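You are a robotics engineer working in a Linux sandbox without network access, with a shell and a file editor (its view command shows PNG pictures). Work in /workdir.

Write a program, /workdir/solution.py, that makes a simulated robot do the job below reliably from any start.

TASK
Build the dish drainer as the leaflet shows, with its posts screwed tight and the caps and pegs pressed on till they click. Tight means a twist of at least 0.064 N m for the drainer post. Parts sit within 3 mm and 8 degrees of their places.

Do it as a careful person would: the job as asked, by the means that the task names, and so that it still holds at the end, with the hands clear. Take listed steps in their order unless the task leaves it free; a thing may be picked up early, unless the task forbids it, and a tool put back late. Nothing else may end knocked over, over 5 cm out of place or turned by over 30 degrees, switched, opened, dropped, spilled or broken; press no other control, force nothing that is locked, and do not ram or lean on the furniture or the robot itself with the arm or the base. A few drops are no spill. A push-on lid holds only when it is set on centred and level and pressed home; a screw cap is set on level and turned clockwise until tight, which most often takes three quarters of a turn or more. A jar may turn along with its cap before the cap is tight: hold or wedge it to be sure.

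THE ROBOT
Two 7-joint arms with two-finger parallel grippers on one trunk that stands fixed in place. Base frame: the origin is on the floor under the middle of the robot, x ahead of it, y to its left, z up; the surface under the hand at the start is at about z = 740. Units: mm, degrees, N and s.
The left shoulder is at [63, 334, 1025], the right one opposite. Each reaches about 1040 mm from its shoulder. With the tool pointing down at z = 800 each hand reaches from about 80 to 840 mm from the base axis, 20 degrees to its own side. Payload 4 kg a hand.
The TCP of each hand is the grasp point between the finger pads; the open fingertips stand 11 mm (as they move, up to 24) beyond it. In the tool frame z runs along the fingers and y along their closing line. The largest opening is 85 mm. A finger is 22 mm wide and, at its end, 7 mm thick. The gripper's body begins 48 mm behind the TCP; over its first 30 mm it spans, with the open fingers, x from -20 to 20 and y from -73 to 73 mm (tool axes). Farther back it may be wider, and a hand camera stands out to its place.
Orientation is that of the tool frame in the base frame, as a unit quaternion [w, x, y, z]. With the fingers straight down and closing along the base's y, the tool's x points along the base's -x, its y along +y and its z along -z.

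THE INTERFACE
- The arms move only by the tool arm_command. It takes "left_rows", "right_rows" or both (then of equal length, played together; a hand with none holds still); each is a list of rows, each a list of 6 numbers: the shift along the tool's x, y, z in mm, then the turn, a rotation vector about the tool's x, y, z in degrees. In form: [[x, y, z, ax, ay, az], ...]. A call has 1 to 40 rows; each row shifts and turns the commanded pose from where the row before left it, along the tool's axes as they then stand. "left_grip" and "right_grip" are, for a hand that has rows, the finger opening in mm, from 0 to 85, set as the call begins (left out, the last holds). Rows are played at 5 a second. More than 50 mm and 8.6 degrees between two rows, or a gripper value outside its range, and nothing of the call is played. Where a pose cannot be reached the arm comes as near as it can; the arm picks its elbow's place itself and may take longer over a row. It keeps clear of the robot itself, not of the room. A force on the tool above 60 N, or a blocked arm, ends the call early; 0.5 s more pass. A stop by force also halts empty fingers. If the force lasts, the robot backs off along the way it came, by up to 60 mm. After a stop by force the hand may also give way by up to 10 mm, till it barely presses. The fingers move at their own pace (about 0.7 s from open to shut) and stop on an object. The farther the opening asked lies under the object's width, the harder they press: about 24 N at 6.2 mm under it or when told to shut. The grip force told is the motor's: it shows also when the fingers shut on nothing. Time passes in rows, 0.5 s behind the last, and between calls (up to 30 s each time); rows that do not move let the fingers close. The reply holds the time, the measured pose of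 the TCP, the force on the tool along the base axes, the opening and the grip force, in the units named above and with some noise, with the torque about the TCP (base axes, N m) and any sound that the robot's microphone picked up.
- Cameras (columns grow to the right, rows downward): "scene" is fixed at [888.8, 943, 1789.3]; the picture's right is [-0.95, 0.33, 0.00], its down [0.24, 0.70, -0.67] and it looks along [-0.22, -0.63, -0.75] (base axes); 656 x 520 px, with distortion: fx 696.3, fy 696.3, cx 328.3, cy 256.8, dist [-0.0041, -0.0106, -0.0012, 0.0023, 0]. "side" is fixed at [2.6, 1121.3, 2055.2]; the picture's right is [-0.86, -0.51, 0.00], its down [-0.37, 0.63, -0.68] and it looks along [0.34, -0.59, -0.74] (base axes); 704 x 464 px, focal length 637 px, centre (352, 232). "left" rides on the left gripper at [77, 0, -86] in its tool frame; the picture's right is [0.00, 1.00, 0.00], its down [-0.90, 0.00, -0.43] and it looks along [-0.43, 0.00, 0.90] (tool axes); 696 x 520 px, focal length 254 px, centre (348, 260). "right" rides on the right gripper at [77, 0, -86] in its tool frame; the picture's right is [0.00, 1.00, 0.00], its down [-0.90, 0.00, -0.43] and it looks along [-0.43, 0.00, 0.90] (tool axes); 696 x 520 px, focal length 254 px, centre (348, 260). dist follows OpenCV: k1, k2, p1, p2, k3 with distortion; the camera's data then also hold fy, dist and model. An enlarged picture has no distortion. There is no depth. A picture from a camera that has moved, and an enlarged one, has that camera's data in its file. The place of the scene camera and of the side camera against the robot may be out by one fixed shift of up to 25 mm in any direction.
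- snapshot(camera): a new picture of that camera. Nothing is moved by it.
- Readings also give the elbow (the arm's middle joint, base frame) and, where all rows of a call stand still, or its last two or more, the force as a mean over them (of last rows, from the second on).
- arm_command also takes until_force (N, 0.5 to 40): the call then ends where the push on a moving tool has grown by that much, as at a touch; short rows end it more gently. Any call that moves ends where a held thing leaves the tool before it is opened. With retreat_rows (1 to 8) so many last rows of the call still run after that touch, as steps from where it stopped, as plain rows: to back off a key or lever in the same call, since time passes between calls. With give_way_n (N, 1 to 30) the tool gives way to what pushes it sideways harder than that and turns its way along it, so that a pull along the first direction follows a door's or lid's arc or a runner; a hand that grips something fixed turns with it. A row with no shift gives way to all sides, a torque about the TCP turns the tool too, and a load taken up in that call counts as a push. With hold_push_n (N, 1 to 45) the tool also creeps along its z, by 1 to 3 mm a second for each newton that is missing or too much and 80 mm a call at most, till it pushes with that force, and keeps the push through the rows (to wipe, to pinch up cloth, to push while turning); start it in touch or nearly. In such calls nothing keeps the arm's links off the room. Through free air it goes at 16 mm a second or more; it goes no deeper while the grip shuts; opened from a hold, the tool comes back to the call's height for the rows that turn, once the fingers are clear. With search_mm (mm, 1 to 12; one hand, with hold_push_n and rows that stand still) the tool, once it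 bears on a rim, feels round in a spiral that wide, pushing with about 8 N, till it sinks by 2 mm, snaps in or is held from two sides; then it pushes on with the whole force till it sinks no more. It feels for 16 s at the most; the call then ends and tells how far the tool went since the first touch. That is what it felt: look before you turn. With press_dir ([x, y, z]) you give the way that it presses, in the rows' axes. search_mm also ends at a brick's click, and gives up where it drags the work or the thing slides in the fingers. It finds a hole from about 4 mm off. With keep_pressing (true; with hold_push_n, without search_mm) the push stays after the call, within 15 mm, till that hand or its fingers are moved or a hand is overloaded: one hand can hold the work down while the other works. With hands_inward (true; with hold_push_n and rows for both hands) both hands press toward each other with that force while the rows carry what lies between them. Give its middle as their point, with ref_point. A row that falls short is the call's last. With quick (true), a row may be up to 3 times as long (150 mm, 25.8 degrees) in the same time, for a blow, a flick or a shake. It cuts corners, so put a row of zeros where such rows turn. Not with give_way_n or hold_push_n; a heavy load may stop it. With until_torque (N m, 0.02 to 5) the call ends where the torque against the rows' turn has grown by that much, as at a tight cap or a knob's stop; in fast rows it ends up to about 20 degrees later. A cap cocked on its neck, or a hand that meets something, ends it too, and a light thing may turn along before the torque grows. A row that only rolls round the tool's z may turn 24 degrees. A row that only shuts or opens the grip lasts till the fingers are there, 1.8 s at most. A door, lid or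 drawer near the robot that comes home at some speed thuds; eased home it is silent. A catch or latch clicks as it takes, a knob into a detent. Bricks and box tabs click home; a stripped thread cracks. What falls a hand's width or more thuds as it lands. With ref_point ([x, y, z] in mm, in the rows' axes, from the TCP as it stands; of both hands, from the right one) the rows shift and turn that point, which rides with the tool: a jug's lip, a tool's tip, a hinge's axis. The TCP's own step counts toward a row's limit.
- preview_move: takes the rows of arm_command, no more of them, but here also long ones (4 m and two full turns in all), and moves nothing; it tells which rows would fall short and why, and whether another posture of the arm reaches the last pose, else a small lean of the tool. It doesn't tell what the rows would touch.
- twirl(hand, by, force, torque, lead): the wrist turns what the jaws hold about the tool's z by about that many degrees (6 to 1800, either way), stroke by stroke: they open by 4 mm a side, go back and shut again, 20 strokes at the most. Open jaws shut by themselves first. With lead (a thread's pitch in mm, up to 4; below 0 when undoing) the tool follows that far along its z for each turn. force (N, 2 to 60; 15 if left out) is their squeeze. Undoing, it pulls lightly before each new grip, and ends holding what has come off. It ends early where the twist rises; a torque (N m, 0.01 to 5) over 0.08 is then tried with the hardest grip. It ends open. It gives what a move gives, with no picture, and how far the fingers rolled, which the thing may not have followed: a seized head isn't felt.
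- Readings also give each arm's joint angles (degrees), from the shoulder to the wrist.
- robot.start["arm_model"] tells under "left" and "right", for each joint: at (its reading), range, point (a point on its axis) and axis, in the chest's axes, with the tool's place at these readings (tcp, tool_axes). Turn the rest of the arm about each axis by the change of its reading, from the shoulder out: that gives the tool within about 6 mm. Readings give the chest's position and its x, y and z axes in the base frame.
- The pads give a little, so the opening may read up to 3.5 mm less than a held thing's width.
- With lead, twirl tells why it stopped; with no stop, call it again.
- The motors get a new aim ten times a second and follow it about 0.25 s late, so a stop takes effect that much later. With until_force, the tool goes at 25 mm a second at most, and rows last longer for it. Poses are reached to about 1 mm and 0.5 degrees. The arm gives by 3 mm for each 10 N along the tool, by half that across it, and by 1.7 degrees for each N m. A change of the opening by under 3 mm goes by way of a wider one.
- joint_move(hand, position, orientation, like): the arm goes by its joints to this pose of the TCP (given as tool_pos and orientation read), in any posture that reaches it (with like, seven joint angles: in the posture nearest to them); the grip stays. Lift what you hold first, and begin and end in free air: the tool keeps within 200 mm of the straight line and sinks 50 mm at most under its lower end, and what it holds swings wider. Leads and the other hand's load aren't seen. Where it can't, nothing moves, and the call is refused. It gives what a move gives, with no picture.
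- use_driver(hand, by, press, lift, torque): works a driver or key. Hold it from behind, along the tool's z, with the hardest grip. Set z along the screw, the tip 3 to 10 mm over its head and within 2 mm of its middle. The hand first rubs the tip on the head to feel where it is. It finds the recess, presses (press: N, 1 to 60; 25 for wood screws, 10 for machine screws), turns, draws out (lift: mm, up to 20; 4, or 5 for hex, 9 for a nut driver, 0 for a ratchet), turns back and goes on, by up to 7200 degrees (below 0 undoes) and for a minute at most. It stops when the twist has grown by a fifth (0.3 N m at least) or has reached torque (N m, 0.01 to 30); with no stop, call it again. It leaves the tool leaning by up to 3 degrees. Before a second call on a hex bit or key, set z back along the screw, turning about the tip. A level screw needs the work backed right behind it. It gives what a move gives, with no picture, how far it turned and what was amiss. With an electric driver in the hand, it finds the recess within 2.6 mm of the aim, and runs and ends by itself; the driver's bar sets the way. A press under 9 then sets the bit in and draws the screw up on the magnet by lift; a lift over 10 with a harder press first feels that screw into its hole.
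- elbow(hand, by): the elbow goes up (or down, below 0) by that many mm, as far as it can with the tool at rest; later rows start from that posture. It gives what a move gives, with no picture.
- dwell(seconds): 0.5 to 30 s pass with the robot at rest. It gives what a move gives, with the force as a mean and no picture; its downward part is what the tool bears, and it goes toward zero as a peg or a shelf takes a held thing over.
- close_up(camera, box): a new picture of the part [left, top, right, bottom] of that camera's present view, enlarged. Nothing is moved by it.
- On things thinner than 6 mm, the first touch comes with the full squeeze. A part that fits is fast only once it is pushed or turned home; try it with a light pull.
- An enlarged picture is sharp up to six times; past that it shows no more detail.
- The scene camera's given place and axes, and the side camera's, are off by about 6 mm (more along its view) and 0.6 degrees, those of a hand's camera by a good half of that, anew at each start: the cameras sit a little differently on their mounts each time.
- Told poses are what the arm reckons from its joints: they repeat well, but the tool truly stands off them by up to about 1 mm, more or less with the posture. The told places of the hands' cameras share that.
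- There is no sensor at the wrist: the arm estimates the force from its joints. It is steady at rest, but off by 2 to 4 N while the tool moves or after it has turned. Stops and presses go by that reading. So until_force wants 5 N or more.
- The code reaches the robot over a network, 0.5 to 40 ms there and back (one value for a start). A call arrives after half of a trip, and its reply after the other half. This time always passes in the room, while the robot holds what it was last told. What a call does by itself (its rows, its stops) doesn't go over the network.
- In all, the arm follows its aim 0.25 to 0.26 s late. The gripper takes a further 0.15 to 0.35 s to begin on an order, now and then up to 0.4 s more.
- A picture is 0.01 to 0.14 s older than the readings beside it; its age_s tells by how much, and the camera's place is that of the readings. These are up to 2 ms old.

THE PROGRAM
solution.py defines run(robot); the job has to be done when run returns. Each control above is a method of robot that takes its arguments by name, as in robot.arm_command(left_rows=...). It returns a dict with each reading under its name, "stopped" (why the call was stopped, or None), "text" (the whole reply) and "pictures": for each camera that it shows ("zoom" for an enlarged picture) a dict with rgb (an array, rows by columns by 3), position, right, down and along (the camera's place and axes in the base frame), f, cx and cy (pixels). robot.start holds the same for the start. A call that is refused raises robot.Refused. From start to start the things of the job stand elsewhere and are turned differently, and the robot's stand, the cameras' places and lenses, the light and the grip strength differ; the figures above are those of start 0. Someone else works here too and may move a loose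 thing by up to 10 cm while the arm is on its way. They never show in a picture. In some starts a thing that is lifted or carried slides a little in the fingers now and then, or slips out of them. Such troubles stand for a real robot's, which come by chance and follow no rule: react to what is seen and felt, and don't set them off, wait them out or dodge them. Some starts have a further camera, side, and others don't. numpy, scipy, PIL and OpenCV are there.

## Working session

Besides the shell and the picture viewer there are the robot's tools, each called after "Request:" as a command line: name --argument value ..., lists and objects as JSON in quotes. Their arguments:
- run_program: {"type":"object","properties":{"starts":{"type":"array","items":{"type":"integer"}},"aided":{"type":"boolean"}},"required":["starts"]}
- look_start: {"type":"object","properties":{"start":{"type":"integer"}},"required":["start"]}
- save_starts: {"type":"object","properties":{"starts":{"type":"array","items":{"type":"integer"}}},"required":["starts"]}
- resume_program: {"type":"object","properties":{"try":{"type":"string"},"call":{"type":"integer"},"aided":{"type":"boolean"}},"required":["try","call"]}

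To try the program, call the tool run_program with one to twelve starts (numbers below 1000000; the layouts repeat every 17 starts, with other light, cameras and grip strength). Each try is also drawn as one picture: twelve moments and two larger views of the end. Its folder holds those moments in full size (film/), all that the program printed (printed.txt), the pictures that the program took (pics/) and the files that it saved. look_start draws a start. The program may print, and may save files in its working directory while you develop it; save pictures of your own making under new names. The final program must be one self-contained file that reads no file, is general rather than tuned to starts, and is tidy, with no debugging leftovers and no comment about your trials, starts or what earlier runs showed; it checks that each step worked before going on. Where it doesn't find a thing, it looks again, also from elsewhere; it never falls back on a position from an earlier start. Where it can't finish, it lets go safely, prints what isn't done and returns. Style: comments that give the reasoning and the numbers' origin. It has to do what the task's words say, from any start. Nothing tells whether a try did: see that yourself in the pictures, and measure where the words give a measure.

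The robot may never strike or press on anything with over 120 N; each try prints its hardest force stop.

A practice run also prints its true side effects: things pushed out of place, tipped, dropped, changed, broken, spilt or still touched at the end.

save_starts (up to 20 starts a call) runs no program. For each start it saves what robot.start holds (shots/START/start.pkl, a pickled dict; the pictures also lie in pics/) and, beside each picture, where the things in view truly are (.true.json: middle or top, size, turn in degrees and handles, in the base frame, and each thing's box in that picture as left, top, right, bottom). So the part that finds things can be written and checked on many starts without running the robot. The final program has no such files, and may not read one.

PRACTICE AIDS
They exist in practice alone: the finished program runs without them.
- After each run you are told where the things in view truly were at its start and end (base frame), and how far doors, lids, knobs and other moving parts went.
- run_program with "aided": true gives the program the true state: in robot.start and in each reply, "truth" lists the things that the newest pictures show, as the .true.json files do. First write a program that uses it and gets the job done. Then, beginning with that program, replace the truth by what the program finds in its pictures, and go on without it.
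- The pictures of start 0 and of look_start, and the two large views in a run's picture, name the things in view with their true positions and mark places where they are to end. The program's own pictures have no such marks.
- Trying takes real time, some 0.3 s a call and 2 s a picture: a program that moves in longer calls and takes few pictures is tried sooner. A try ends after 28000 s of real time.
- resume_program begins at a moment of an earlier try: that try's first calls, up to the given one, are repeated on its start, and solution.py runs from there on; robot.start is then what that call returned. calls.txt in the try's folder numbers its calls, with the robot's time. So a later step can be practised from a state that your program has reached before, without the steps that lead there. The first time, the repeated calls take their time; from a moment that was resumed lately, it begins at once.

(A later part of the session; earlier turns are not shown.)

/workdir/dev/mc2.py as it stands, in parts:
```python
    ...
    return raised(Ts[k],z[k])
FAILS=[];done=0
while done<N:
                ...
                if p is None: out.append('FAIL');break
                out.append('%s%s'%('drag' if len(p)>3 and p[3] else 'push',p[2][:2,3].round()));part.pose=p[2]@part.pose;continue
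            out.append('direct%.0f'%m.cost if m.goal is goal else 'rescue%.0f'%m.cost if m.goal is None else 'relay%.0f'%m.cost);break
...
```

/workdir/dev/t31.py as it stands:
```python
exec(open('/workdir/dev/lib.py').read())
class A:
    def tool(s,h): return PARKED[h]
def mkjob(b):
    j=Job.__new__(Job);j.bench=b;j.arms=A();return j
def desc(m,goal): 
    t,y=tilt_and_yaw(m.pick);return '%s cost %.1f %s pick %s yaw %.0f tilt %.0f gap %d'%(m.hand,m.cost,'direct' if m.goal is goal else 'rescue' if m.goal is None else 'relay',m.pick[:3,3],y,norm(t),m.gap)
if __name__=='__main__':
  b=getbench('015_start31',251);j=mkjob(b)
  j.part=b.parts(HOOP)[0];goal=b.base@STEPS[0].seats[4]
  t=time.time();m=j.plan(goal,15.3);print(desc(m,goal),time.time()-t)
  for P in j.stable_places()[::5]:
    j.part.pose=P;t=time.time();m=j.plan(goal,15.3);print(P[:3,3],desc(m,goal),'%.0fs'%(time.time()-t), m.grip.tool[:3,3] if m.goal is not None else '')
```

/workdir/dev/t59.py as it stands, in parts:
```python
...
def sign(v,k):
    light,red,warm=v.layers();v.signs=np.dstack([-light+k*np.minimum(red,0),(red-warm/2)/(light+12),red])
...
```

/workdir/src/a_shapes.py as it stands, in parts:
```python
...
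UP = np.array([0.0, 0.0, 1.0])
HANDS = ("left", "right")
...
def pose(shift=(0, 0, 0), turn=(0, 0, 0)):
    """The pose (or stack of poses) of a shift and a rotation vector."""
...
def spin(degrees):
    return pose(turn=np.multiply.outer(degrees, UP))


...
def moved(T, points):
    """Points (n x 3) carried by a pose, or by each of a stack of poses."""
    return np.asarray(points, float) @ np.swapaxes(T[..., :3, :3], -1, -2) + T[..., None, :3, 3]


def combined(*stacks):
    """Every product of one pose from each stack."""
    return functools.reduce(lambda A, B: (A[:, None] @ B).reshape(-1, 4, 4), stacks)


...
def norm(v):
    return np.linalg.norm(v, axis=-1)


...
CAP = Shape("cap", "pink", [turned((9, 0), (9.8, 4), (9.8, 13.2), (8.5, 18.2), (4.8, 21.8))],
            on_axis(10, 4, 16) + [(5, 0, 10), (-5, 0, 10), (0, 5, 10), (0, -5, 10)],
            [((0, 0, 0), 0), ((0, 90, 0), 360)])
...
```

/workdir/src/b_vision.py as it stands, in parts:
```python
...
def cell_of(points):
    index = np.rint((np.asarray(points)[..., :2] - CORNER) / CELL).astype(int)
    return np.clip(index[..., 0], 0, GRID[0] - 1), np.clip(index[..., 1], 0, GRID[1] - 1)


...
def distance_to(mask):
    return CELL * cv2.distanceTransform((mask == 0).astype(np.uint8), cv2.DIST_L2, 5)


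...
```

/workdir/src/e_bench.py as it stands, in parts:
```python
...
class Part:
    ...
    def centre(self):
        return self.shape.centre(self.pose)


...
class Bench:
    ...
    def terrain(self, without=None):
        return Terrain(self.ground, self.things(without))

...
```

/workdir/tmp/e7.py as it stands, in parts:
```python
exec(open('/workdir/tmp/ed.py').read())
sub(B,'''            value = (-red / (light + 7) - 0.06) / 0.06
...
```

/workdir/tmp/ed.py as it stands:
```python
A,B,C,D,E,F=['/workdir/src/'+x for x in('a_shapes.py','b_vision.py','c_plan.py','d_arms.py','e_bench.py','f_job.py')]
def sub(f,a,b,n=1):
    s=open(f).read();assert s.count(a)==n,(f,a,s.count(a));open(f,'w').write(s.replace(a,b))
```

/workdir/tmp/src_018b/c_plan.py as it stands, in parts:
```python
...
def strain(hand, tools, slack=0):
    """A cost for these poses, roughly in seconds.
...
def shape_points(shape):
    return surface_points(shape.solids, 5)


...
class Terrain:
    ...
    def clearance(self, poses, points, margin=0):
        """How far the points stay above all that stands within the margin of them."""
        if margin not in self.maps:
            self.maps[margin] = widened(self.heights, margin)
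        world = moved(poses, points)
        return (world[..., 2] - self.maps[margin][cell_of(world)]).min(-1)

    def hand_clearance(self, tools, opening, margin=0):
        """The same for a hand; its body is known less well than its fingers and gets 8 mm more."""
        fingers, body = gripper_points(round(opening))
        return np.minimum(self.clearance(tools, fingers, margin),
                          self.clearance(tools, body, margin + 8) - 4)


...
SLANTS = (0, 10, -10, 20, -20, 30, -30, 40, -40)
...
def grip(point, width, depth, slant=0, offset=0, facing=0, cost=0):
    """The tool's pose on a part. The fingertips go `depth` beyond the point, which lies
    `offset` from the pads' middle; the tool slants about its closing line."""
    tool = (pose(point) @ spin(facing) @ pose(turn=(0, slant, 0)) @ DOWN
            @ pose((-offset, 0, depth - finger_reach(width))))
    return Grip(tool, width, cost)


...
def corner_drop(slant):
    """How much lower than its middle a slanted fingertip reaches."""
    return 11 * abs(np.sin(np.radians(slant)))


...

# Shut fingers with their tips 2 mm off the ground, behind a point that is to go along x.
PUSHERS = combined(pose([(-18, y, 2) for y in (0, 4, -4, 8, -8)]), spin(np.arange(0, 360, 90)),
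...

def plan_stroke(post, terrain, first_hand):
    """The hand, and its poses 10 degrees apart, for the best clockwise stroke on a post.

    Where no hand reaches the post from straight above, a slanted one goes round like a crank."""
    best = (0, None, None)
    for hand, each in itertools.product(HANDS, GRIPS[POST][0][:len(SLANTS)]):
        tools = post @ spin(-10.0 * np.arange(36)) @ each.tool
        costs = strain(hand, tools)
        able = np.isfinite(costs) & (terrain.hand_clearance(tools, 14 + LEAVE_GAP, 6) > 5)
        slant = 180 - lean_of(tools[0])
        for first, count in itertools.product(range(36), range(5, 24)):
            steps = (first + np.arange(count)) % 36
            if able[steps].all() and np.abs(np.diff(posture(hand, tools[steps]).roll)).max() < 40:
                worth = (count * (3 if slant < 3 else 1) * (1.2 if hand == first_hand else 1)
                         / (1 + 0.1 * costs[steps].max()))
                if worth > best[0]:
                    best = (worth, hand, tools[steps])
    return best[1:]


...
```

```bash
cd /workdir; cp -r src tmp/src_019pre; cat > tmp/e1.py <<'EOF'
exec(open('/workdir/tmp/ed.py').read())
s=open(C).read()
a=s.index("# Shut fingers with their tips 2 mm off");b=s.index("def plan_stroke")
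s=s[:a]+'''# Shut fingers with their tips just off the ground, behind a point that is to go along x.
PUSHERS = combined(pose([(-18, y, z) for z in (2, 5) for y in (0, 4, -4, 8, -8, 11, -11)]),
                   spin(np.arange(0, 360, 90)),
                   np.array([grip(UP * corner_drop(slant), 0, 0, slant).tool for slant in SLANTS]))


def best_push(shape, start, terrain, crowded, table):
    """For a part that lies too close by a wall for any grip: the hand, its pose and the shift
    of the push that gains the part most room, or None. Only `crowded` has the part in it."""
    points, cores = moved(start, shape_points(shape)), moved(start, shape.cores)
    floor, lengths = points[:, 2].min(), np.arange(0, 211, 7.0)
    # The room to spare for the fingertips, the fingers and the body, which may also lean away.
    tips, fingers, body = (distance_to(terrain.heights > floor + z) for z in (4, 11, 60))
    room = np.min([tips - 20, fingers - 27, (body - 80) / 3, distance_to(1 - table) - 80], 0)
    gains = np.minimum(room, 8) - room[cell_of(cores)].max()
    best = (-2, None)
    for yaw in np.degrees(np.arctan2(*start[1::-1, 2])) + np.arange(0, 360, 5):
        ahead = spin(yaw)[:3, 0]
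        shifts = pose(np.outer(lengths, ahead))
        worths = gains[cell_of(moved(shifts, cores))].max(1) - lengths / 40
        worths[np.minimum.accumulate(terrain.clearance(shifts, cores)) < 2] = -np.inf
        rear = points[points @ ahead < (points @ ahead).min() + 3].mean(0)
        tools = pose((*rear[:2], floor)) @ spin(yaw) @ PUSHERS
        for step in range(worths.argmax() + 1 if worths.max() > best[0] else 0):
            tools = tools[(terrain if step else crowded).hand_clearance(shifts[step] @ tools, 0) > 0]
            if not len(tools):
                break
            for hand in HANDS if step > 2 and worths[step] > best[0] else ():
                costs = (strain(hand, tools) + strain(hand, shifts[step] @ tools)) / 8
                if worths[step] - costs.min() > best[0]:
                    best = worths[step] - costs.min(), (hand, tools[costs.argmin()], shifts[step])
    return best[1]


'''+s[b:]
open(C,'w').write(s)
EOF
python3 tmp/e1.py
python3 - <<'EOF'
s=open('/workdir/dev/mc2.py').read()
s=s.replace("part.pose=p[2]@part.pose;continue","part.pose=outcome(shape,part.pose,p[2]);continue")
s=s.replace("FAILS=[];done=0",'''def outcome(shape,T,S):
    d=S[:3,3];ax=T[:3,2]*(1,1,0);ax=ax/norm(ax)*np.sign(ax@d);ang=np.degrees(np.arctan2(np.cross(ax,d)[2],ax@d));L=2*shape.radius
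    if shape is CAP or abs(ang)<12 or abs(ang)>60: return S@T
    lat=np.cross(ax,d)[2];rear=shape.centre(T)-ax*L/2
    return pose(rear+d)@spin(-np.degrees(np.arcsin(np.clip(lat/L,-.7,.7))))@pose(-rear)@T
FAILS=[];done=0''')
open('/workdir/dev/mc2.py','w').write(s)
EOF
(python3 dev/mc2.py 201 70 post > tmp/mc201.txt 2>&1 &  python3 dev/mc2.py 202 70 cap peg > tmp/mc202.txt 2>&1; wait); grep -cE "FAIL|LOOP" tmp/mc20[12].txt; cat tmp/mc201.txt
```

```text
tmp/mc201.txt:21
tmp/mc202.txt:32
start1 post leaf 3 [ 701. -124.  747.] base [ -8. 185.] push[ -38. -142.] relay22 5s
start37 post leaf 3 [ 574. -280.  748.] base [225. 149.] push[-30.  18.] FAIL 4s
start38 post in 2 [536. -15. 759.] base [146.  -1.] push[  2. -28.] push[-39. -41.] relay33 6s
start34 post out 3 [ 658. -132.  747.] base [  79. -120.] push[ 67. -19.] push[20. -7.] FAIL 4s
start9 post out 0 [554. -10. 747.] base [-23. 120.] push[ -1. 105.] rescue12 2s
start44 post out 2 [ 499. -189.  747.] base [  57. -120.] push[-12. -40.] FAIL 4s
start2 post out 1 [573.  47. 747.] base [ 23. 120.] push[   5. -210.] relay15 2s
start41 post out 1 [303. 221. 747.] base [  94. -119.] push[17. 22.] push[-20.   6.] relay14 7s
start34 post leaf 1 [800. 124. 747.] base [170. 158.] push[ -1. 154.] relay15 4s
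start13 post leaf 1 [685.  96. 747.] base [-117.  187.] push[-26. -49.] relay16 2s
start15 post out 0 [420. -53. 747.] base [  90. -119.] push[-27.  94.] rescue11 2s
start37 post out 2 [322. 113. 754.] base [-170. -101.] rescue8 1s
start6 post in 2 [535.  41. 763.] base [-24.  96.] direct26 0s
start13 post out 2 [619.  25. 747.] base [-47. 120.] push[  21. -110.] relay16 3s
start2 post leaf 3 [602. -95. 748.] base [166. 146.] push[-28.   2.] direct26 2s
start48 post out 3 [406.  53. 747.] base [-170.  -98.] rescue13 1s
start8 post out 0 [502. 233. 747.] base [ -46. -119.] push[-62.  12.] FAIL 4s
start34 post out 0 [586. 126. 747.] base [-41. 120.] push[-78.  47.] direct28 2s
start6 post out 3 [557. -64. 747.] base [ 81. 120.] push[  16. -104.] direct27 1s
start38 post leaf 1 [595. -18. 748.] base [201. -21.] push[-16. -23.] relay21 2s
start45 post out 0 [408.  37. 747.] base [ -49. -120.] push[-23.  74.] direct29 1s
start1 post in 1 [612. -50. 759.] base [-82.  96.] FAIL 2s
start6 post out 2 [ 418. -150.  748.] base [170. -17.] FAIL 2s
start48 post leaf 0 [ 642. -122.  747.] base [ -1. 143.] push[-12. -62.] push[-10. -97.] direct29 3s
start12 post leaf 3 [ 652. -176.  747.] base [211. 159.] rescue9 1s
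start2 post out 2 [386. 236. 747.] base [-170.  -63.] push[-70.  -2.] relay23 6s
start44 post leaf 3 [751.  23. 748.] base [-137.  147.] push[-18. -60.] FAIL 3s
start37 post out 1 [ 305. -151.  747.] base [  95. -119.] push[-27.  72.] relay15 4s
start37 post out 2 [ 544. -173.  747.] base [117. 120.] push[  4. -42.] rescue15 2s
start48 post in 3 [596. -58. 759.] base [-65.  96.] FAIL 2s
start1 post leaf 1 [ 701. -143.  748.] base [ 11. 185.] push[ -52. -145.] direct22 2s
start2 post in 1 [546. 146. 759.] base [-76.  96.] FAIL 2s
start6 post out 3 [436. 189. 747.] base [-170.   -7.] push[-91.   2.] rescue11 2s
start41 post out 1 [570. 151. 747.] base [-170.  -38.] push[-2. 56.] rescue7 2s
start5 post out 0 [541. -22. 747.] base [ 108. -120.] push[20. -5.] direct29 2s
start13 post out 2 [ 622. -129.  747.] base [107. 119.] push[20.  6.] rescue9 2s
start1 post out 0 [ 635. -243.  747.] base [111. 120.] push[ 11. -41.] rescue11 2s
start8 post out 2 [520.  -6. 747.] base [-67. 120.] push[-34.  -9.] FAIL 3s
start12 post out 3 [406. 210. 748.] base [-170.  -94.] rescue11 1s
start34 post leaf 3 [801. -36. 747.] base [201.   2.] FAIL 2s
start9 post out 3 [314.  52. 747.] base [ -86. -120.] push[-31. -55.] direct29 2s
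start38 post out 3 [240.  15. 747.] base [-127.  119.] rescue8 1s
start6 post out 3 [319. -25. 747.] base [  48. -120.] push[-28. 116.] rescue9 2s
start1 post out 3 [ 411. -300.  747.] base [ 170. -105.] FAIL 2s
start37 post out 3 [304.   2. 747.] base [ -59. -119.] push[-19.  53.] rescue16 3s
start37 post leaf 0 [ 570. -212.  748.] base [157. 146.] push[ -16. -132.] push[  3. -49.] direct31 3s
start44 post leaf 3 [749. -60. 748.] base [-55. 139.] push[ -9. -19.] FAIL 3s
start1 post out 2 [397. -54. 747.] base [ -76. -120.] push[-21. -44.] rescue13 3s
start1 post out 2 [ 396. -172.  747.] base [  41. -120.] push[-14.  54.] push[ -1. -28.] push[ -6. -27.] rescue12 5s
start48 post out 3 [ 616. -200.  747.] base [ 77. 119.] push[  5. -35.] push[ -4. -35.] rescue15 4s
start8 post leaf 0 [662. -77. 747.] base [-210.  189.] push[  -4. -189.] direct24 2s
start45 post out 1 [641. -80. 747.] base [ 56. 120.] push[ 11. -90.] direct28 1s
start44 post out 3 [620.  46. 747.] base [-169.   18.] push[56.  4.] FAIL 4s
start1 post out 1 [ 579. -301.  747.] base [170.  64.] push[-56.  -5.] push[-21.   0.] push[-28.  -2.] push[-21.   0.] push[21. -0.] LOOP 9s
start2 post leaf 3 [602.  52. 749.] base [ 19. 149.] push[-18. -68.] push[ -6. -20.] push[  1. -21.] FAIL 7s
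start45 post out 3 [496. 153. 747.] base [-170.  -36.] push[-35.   2.] rescue16 2s
start48 post in 2 [596. -63. 759.] base [-59.  95.] push[ -2. -21.] FAIL 3s
start34 post out 2 [422. -44. 747.] base [-170.  -78.] push[ 36. 186.] rescue6 3s
start13 post out 0 [381. -20. 747.] base [  -6. -120.] push[-15. -61.] FAIL 4s
start37 post leaf 1 [ 576. -312.  747.] base [257. 151.] rescue14 1s
start12 post out 1 [ 374. -100.  747.] base [ 141. -120.] rescue9 1s
start48 post out 3 [ 378. -168.  747.] base [  52. -120.] push[ -4. -21.] FAIL 4s
start48 post leaf 1 [642. -99. 747.] base [-25. 143.] push[-12.  48.] push[ -6. -20.] FAIL 6s
start1 post in 2 [ 506. -277.  759.] base [146.  -9.] push[-19.   9.] rescue14 3s
start44 post leaf 1 [751.   5. 747.] base [-118.  146.] push[-15. -39.] FAIL 3s
start34 post out 1 [ 518. -105.  747.] base [ -64. -119.] push[-76. -12.] direct31 2s
start9 post out 3 [411. 136. 747.] base [-169.  -23.] push[-70.  -0.] rescue7 2s
start48 post leaf 2 [645.  27. 748.] base [-151.  142.] push[  3. 147.] rescue11 2s
start5 post out 1 [331.  50. 755.] base [170.  94.] rescue7 1s
start13 post out 3 [381. -48. 747.] base [  21. -120.] push[-15.  76.] relay20 3s
```

```bash
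cd /workdir; cat tmp/mc202.txt | grep -E "FAIL|LOOP"; sed -n '/^# Shut fingers/,/^def plan_stroke/p' src/c_plan.py
```

```text
start1 peg out 0 [ 556. -303.  748.] base [172.  41.] push[-161.    1.] FAIL 3s
start2 cap in 1 [359. 102. 763.] base [-36. -93.] FAIL 4s
start6 peg out 0 [562.  73. 748.] base [-57. 122.] push[ 11. -33.] FAIL 3s
start13 peg out 0 [622. -20. 748.] base [ -2. 122.] push[  6. -20.] FAIL 4s
start45 peg out 1 [ 641. -136.  748.] base [113. 122.] push[22. 17.] push[19.  9.] FAIL 5s
start9 peg in 1 [527.  43. 760.] base [-76.  93.] push[  3. -28.] FAIL 3s
start2 cap leaf 0 [601. -93. 753.] base [164. 145.] FAIL 3s
start38 cap leaf 0 [595.  49. 757.] base [221.  42.] FAIL 3s
start34 peg leaf 0 [799.  21. 748.] base [188.  57.] FAIL 1s
start12 peg out 1 [617. -22. 748.] base [ 58. 122.] FAIL 2s
start5 peg out 0 [ 396. -295.  748.] base [-172.   12.] push[-28.  -1.] FAIL 4s
start9 peg out 1 [ 557. -137.  748.] base [105. 122.] FAIL 2s
start9 peg leaf 0 [ 572. -220.  750.] base [188. 136.] FAIL 2s
start34 cap leaf 1 [799. -88. 750.] base [209. -50.] FAIL 3s
start1 peg out 0 [ 638. -181.  748.] base [ 49. 122.] push[ -0. -21.] FAIL 4s
start5 peg leaf 1 [609. -11. 749.] base [ 122. -187.] FAIL 2s
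start48 peg out 1 [ 621. -105.  748.] base [-19. 122.] push[  4. -28.] FAIL 3s
start37 peg leaf 0 [ 565. -148.  749.] base [ 93. 141.] FAIL 2s
start44 cap out 2 [ 739. -150.  750.] base [ 35. 122.] FAIL 3s
start34 peg out 0 [ 754. -125.  748.] base [172. -95.] FAIL 2s
start9 peg out 0 [ 557. -115.  748.] base [ 83. 122.] FAIL 2s
start15 peg in 0 [628. 132. 760.] base [-89.  93.] push[  2. -21.] FAIL 3s
start2 peg leaf 0 [601. -70. 750.] base [141. 145.] FAIL 2s
start15 peg out 1 [659.  59. 748.] base [-16. 122.] push[  6. -20.] FAIL 4s
start9 peg out 0 [ 540. -205.  753.] base [172. 105.] FAIL 2s
start45 peg in 1 [435.  52. 759.] base [-65. -93.] FAIL 2s
start38 peg leaf 0 [594.   1. 749.] base [206.  -4.] FAIL 2s
start34 peg leaf 1 [799. 114. 748.] base [171. 148.] push[-12. -17.] FAIL 3s
start48 peg out 0 [ 498. -291.  748.] base [172.   5.] push[-147.    4.] FAIL 2s
start41 peg out 1 [461. 230. 748.] base [ -64. -122.] push[31. 16.] FAIL 4s
start48 cap out 2 [ 618. -221.  761.] base [ 98. 122.] FAIL 3s
start41 peg in 1 [465. 201. 760.] base [-67. -93.] push[-21.   1.] FAIL 3s
# Shut fingers with their tips just off the ground, behind a point that is to go along x.
PUSHERS = combined(pose([(-18, y, z) for z in (2, 5) for y in (0, 4, -4, 8, -8, 11, -11)]),
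                   spin(np.arange(0, 360, 90)),
                   np.array([grip(UP * corner_drop(slant), 0, 0, slant).tool for slant in SLANTS]))


def best_push(shape, start, terrain, crowded, table):
    """For a part that lies too close by a wall for any grip: the hand, its pose and the shift
    of the push that gains the part most room, or None. Only `crowded` has the part in it."""
    points, cores = moved(start, shape_points(shape)), moved(start, shape.cores)
    floor, lengths = points[:, 2].min(), np.arange(0, 211, 7.0)
    # The room to spare for the fingertips, the fingers and the body, which may also lean away.
    tips, fingers, body = (distance_to(terrain.heights > floor + z) for z in (4, 11, 60))
    room = np.min([tips - 20, fingers - 27, (body - 80) / 3, distance_to(1 - table) - 80], 0)
    gains = np.minimum(room, 8) - room[cell_of(cores)].max()
    best = (-2, None)
    for yaw in np.degrees(np.arctan2(*start[1::-1, 2])) + np.arange(0, 360, 5):
        ahead = spin(yaw)[:3, 0]
        shifts = pose(np.outer(lengths, ahead))
        worths = gains[cell_of(moved(shifts, cores))].max(1) - lengths / 40
        worths[np.minimum.accumulate(terrain.clearance(shifts, cores)) < 2] = -np.inf
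        rear = points[points @ ahead < (points @ ahead).min() + 3].mean(0)
        tools = pose((*rear[:2], floor)) @ spin(yaw) @ PUSHERS
        for step in range(worths.argmax() + 1 if worths.max() > best[0] else 0):
            tools = tools[(terrain if step else crowded).hand_clearance(shifts[step] @ tools, 0) > 0]
            if not len(tools):
                break
            for hand in HANDS if step > 2 and worths[step] > best[0] else ():
                costs = (strain(hand, tools) + strain(hand, shifts[step] @ tools)) / 8
                if worths[step] - costs.min() > best[0]:
                    best = worths[step] - costs.min(), (hand, tools[costs.argmin()], shifts[step])
    return best[1]


def plan_stroke(post, terrain, first_hand):
```

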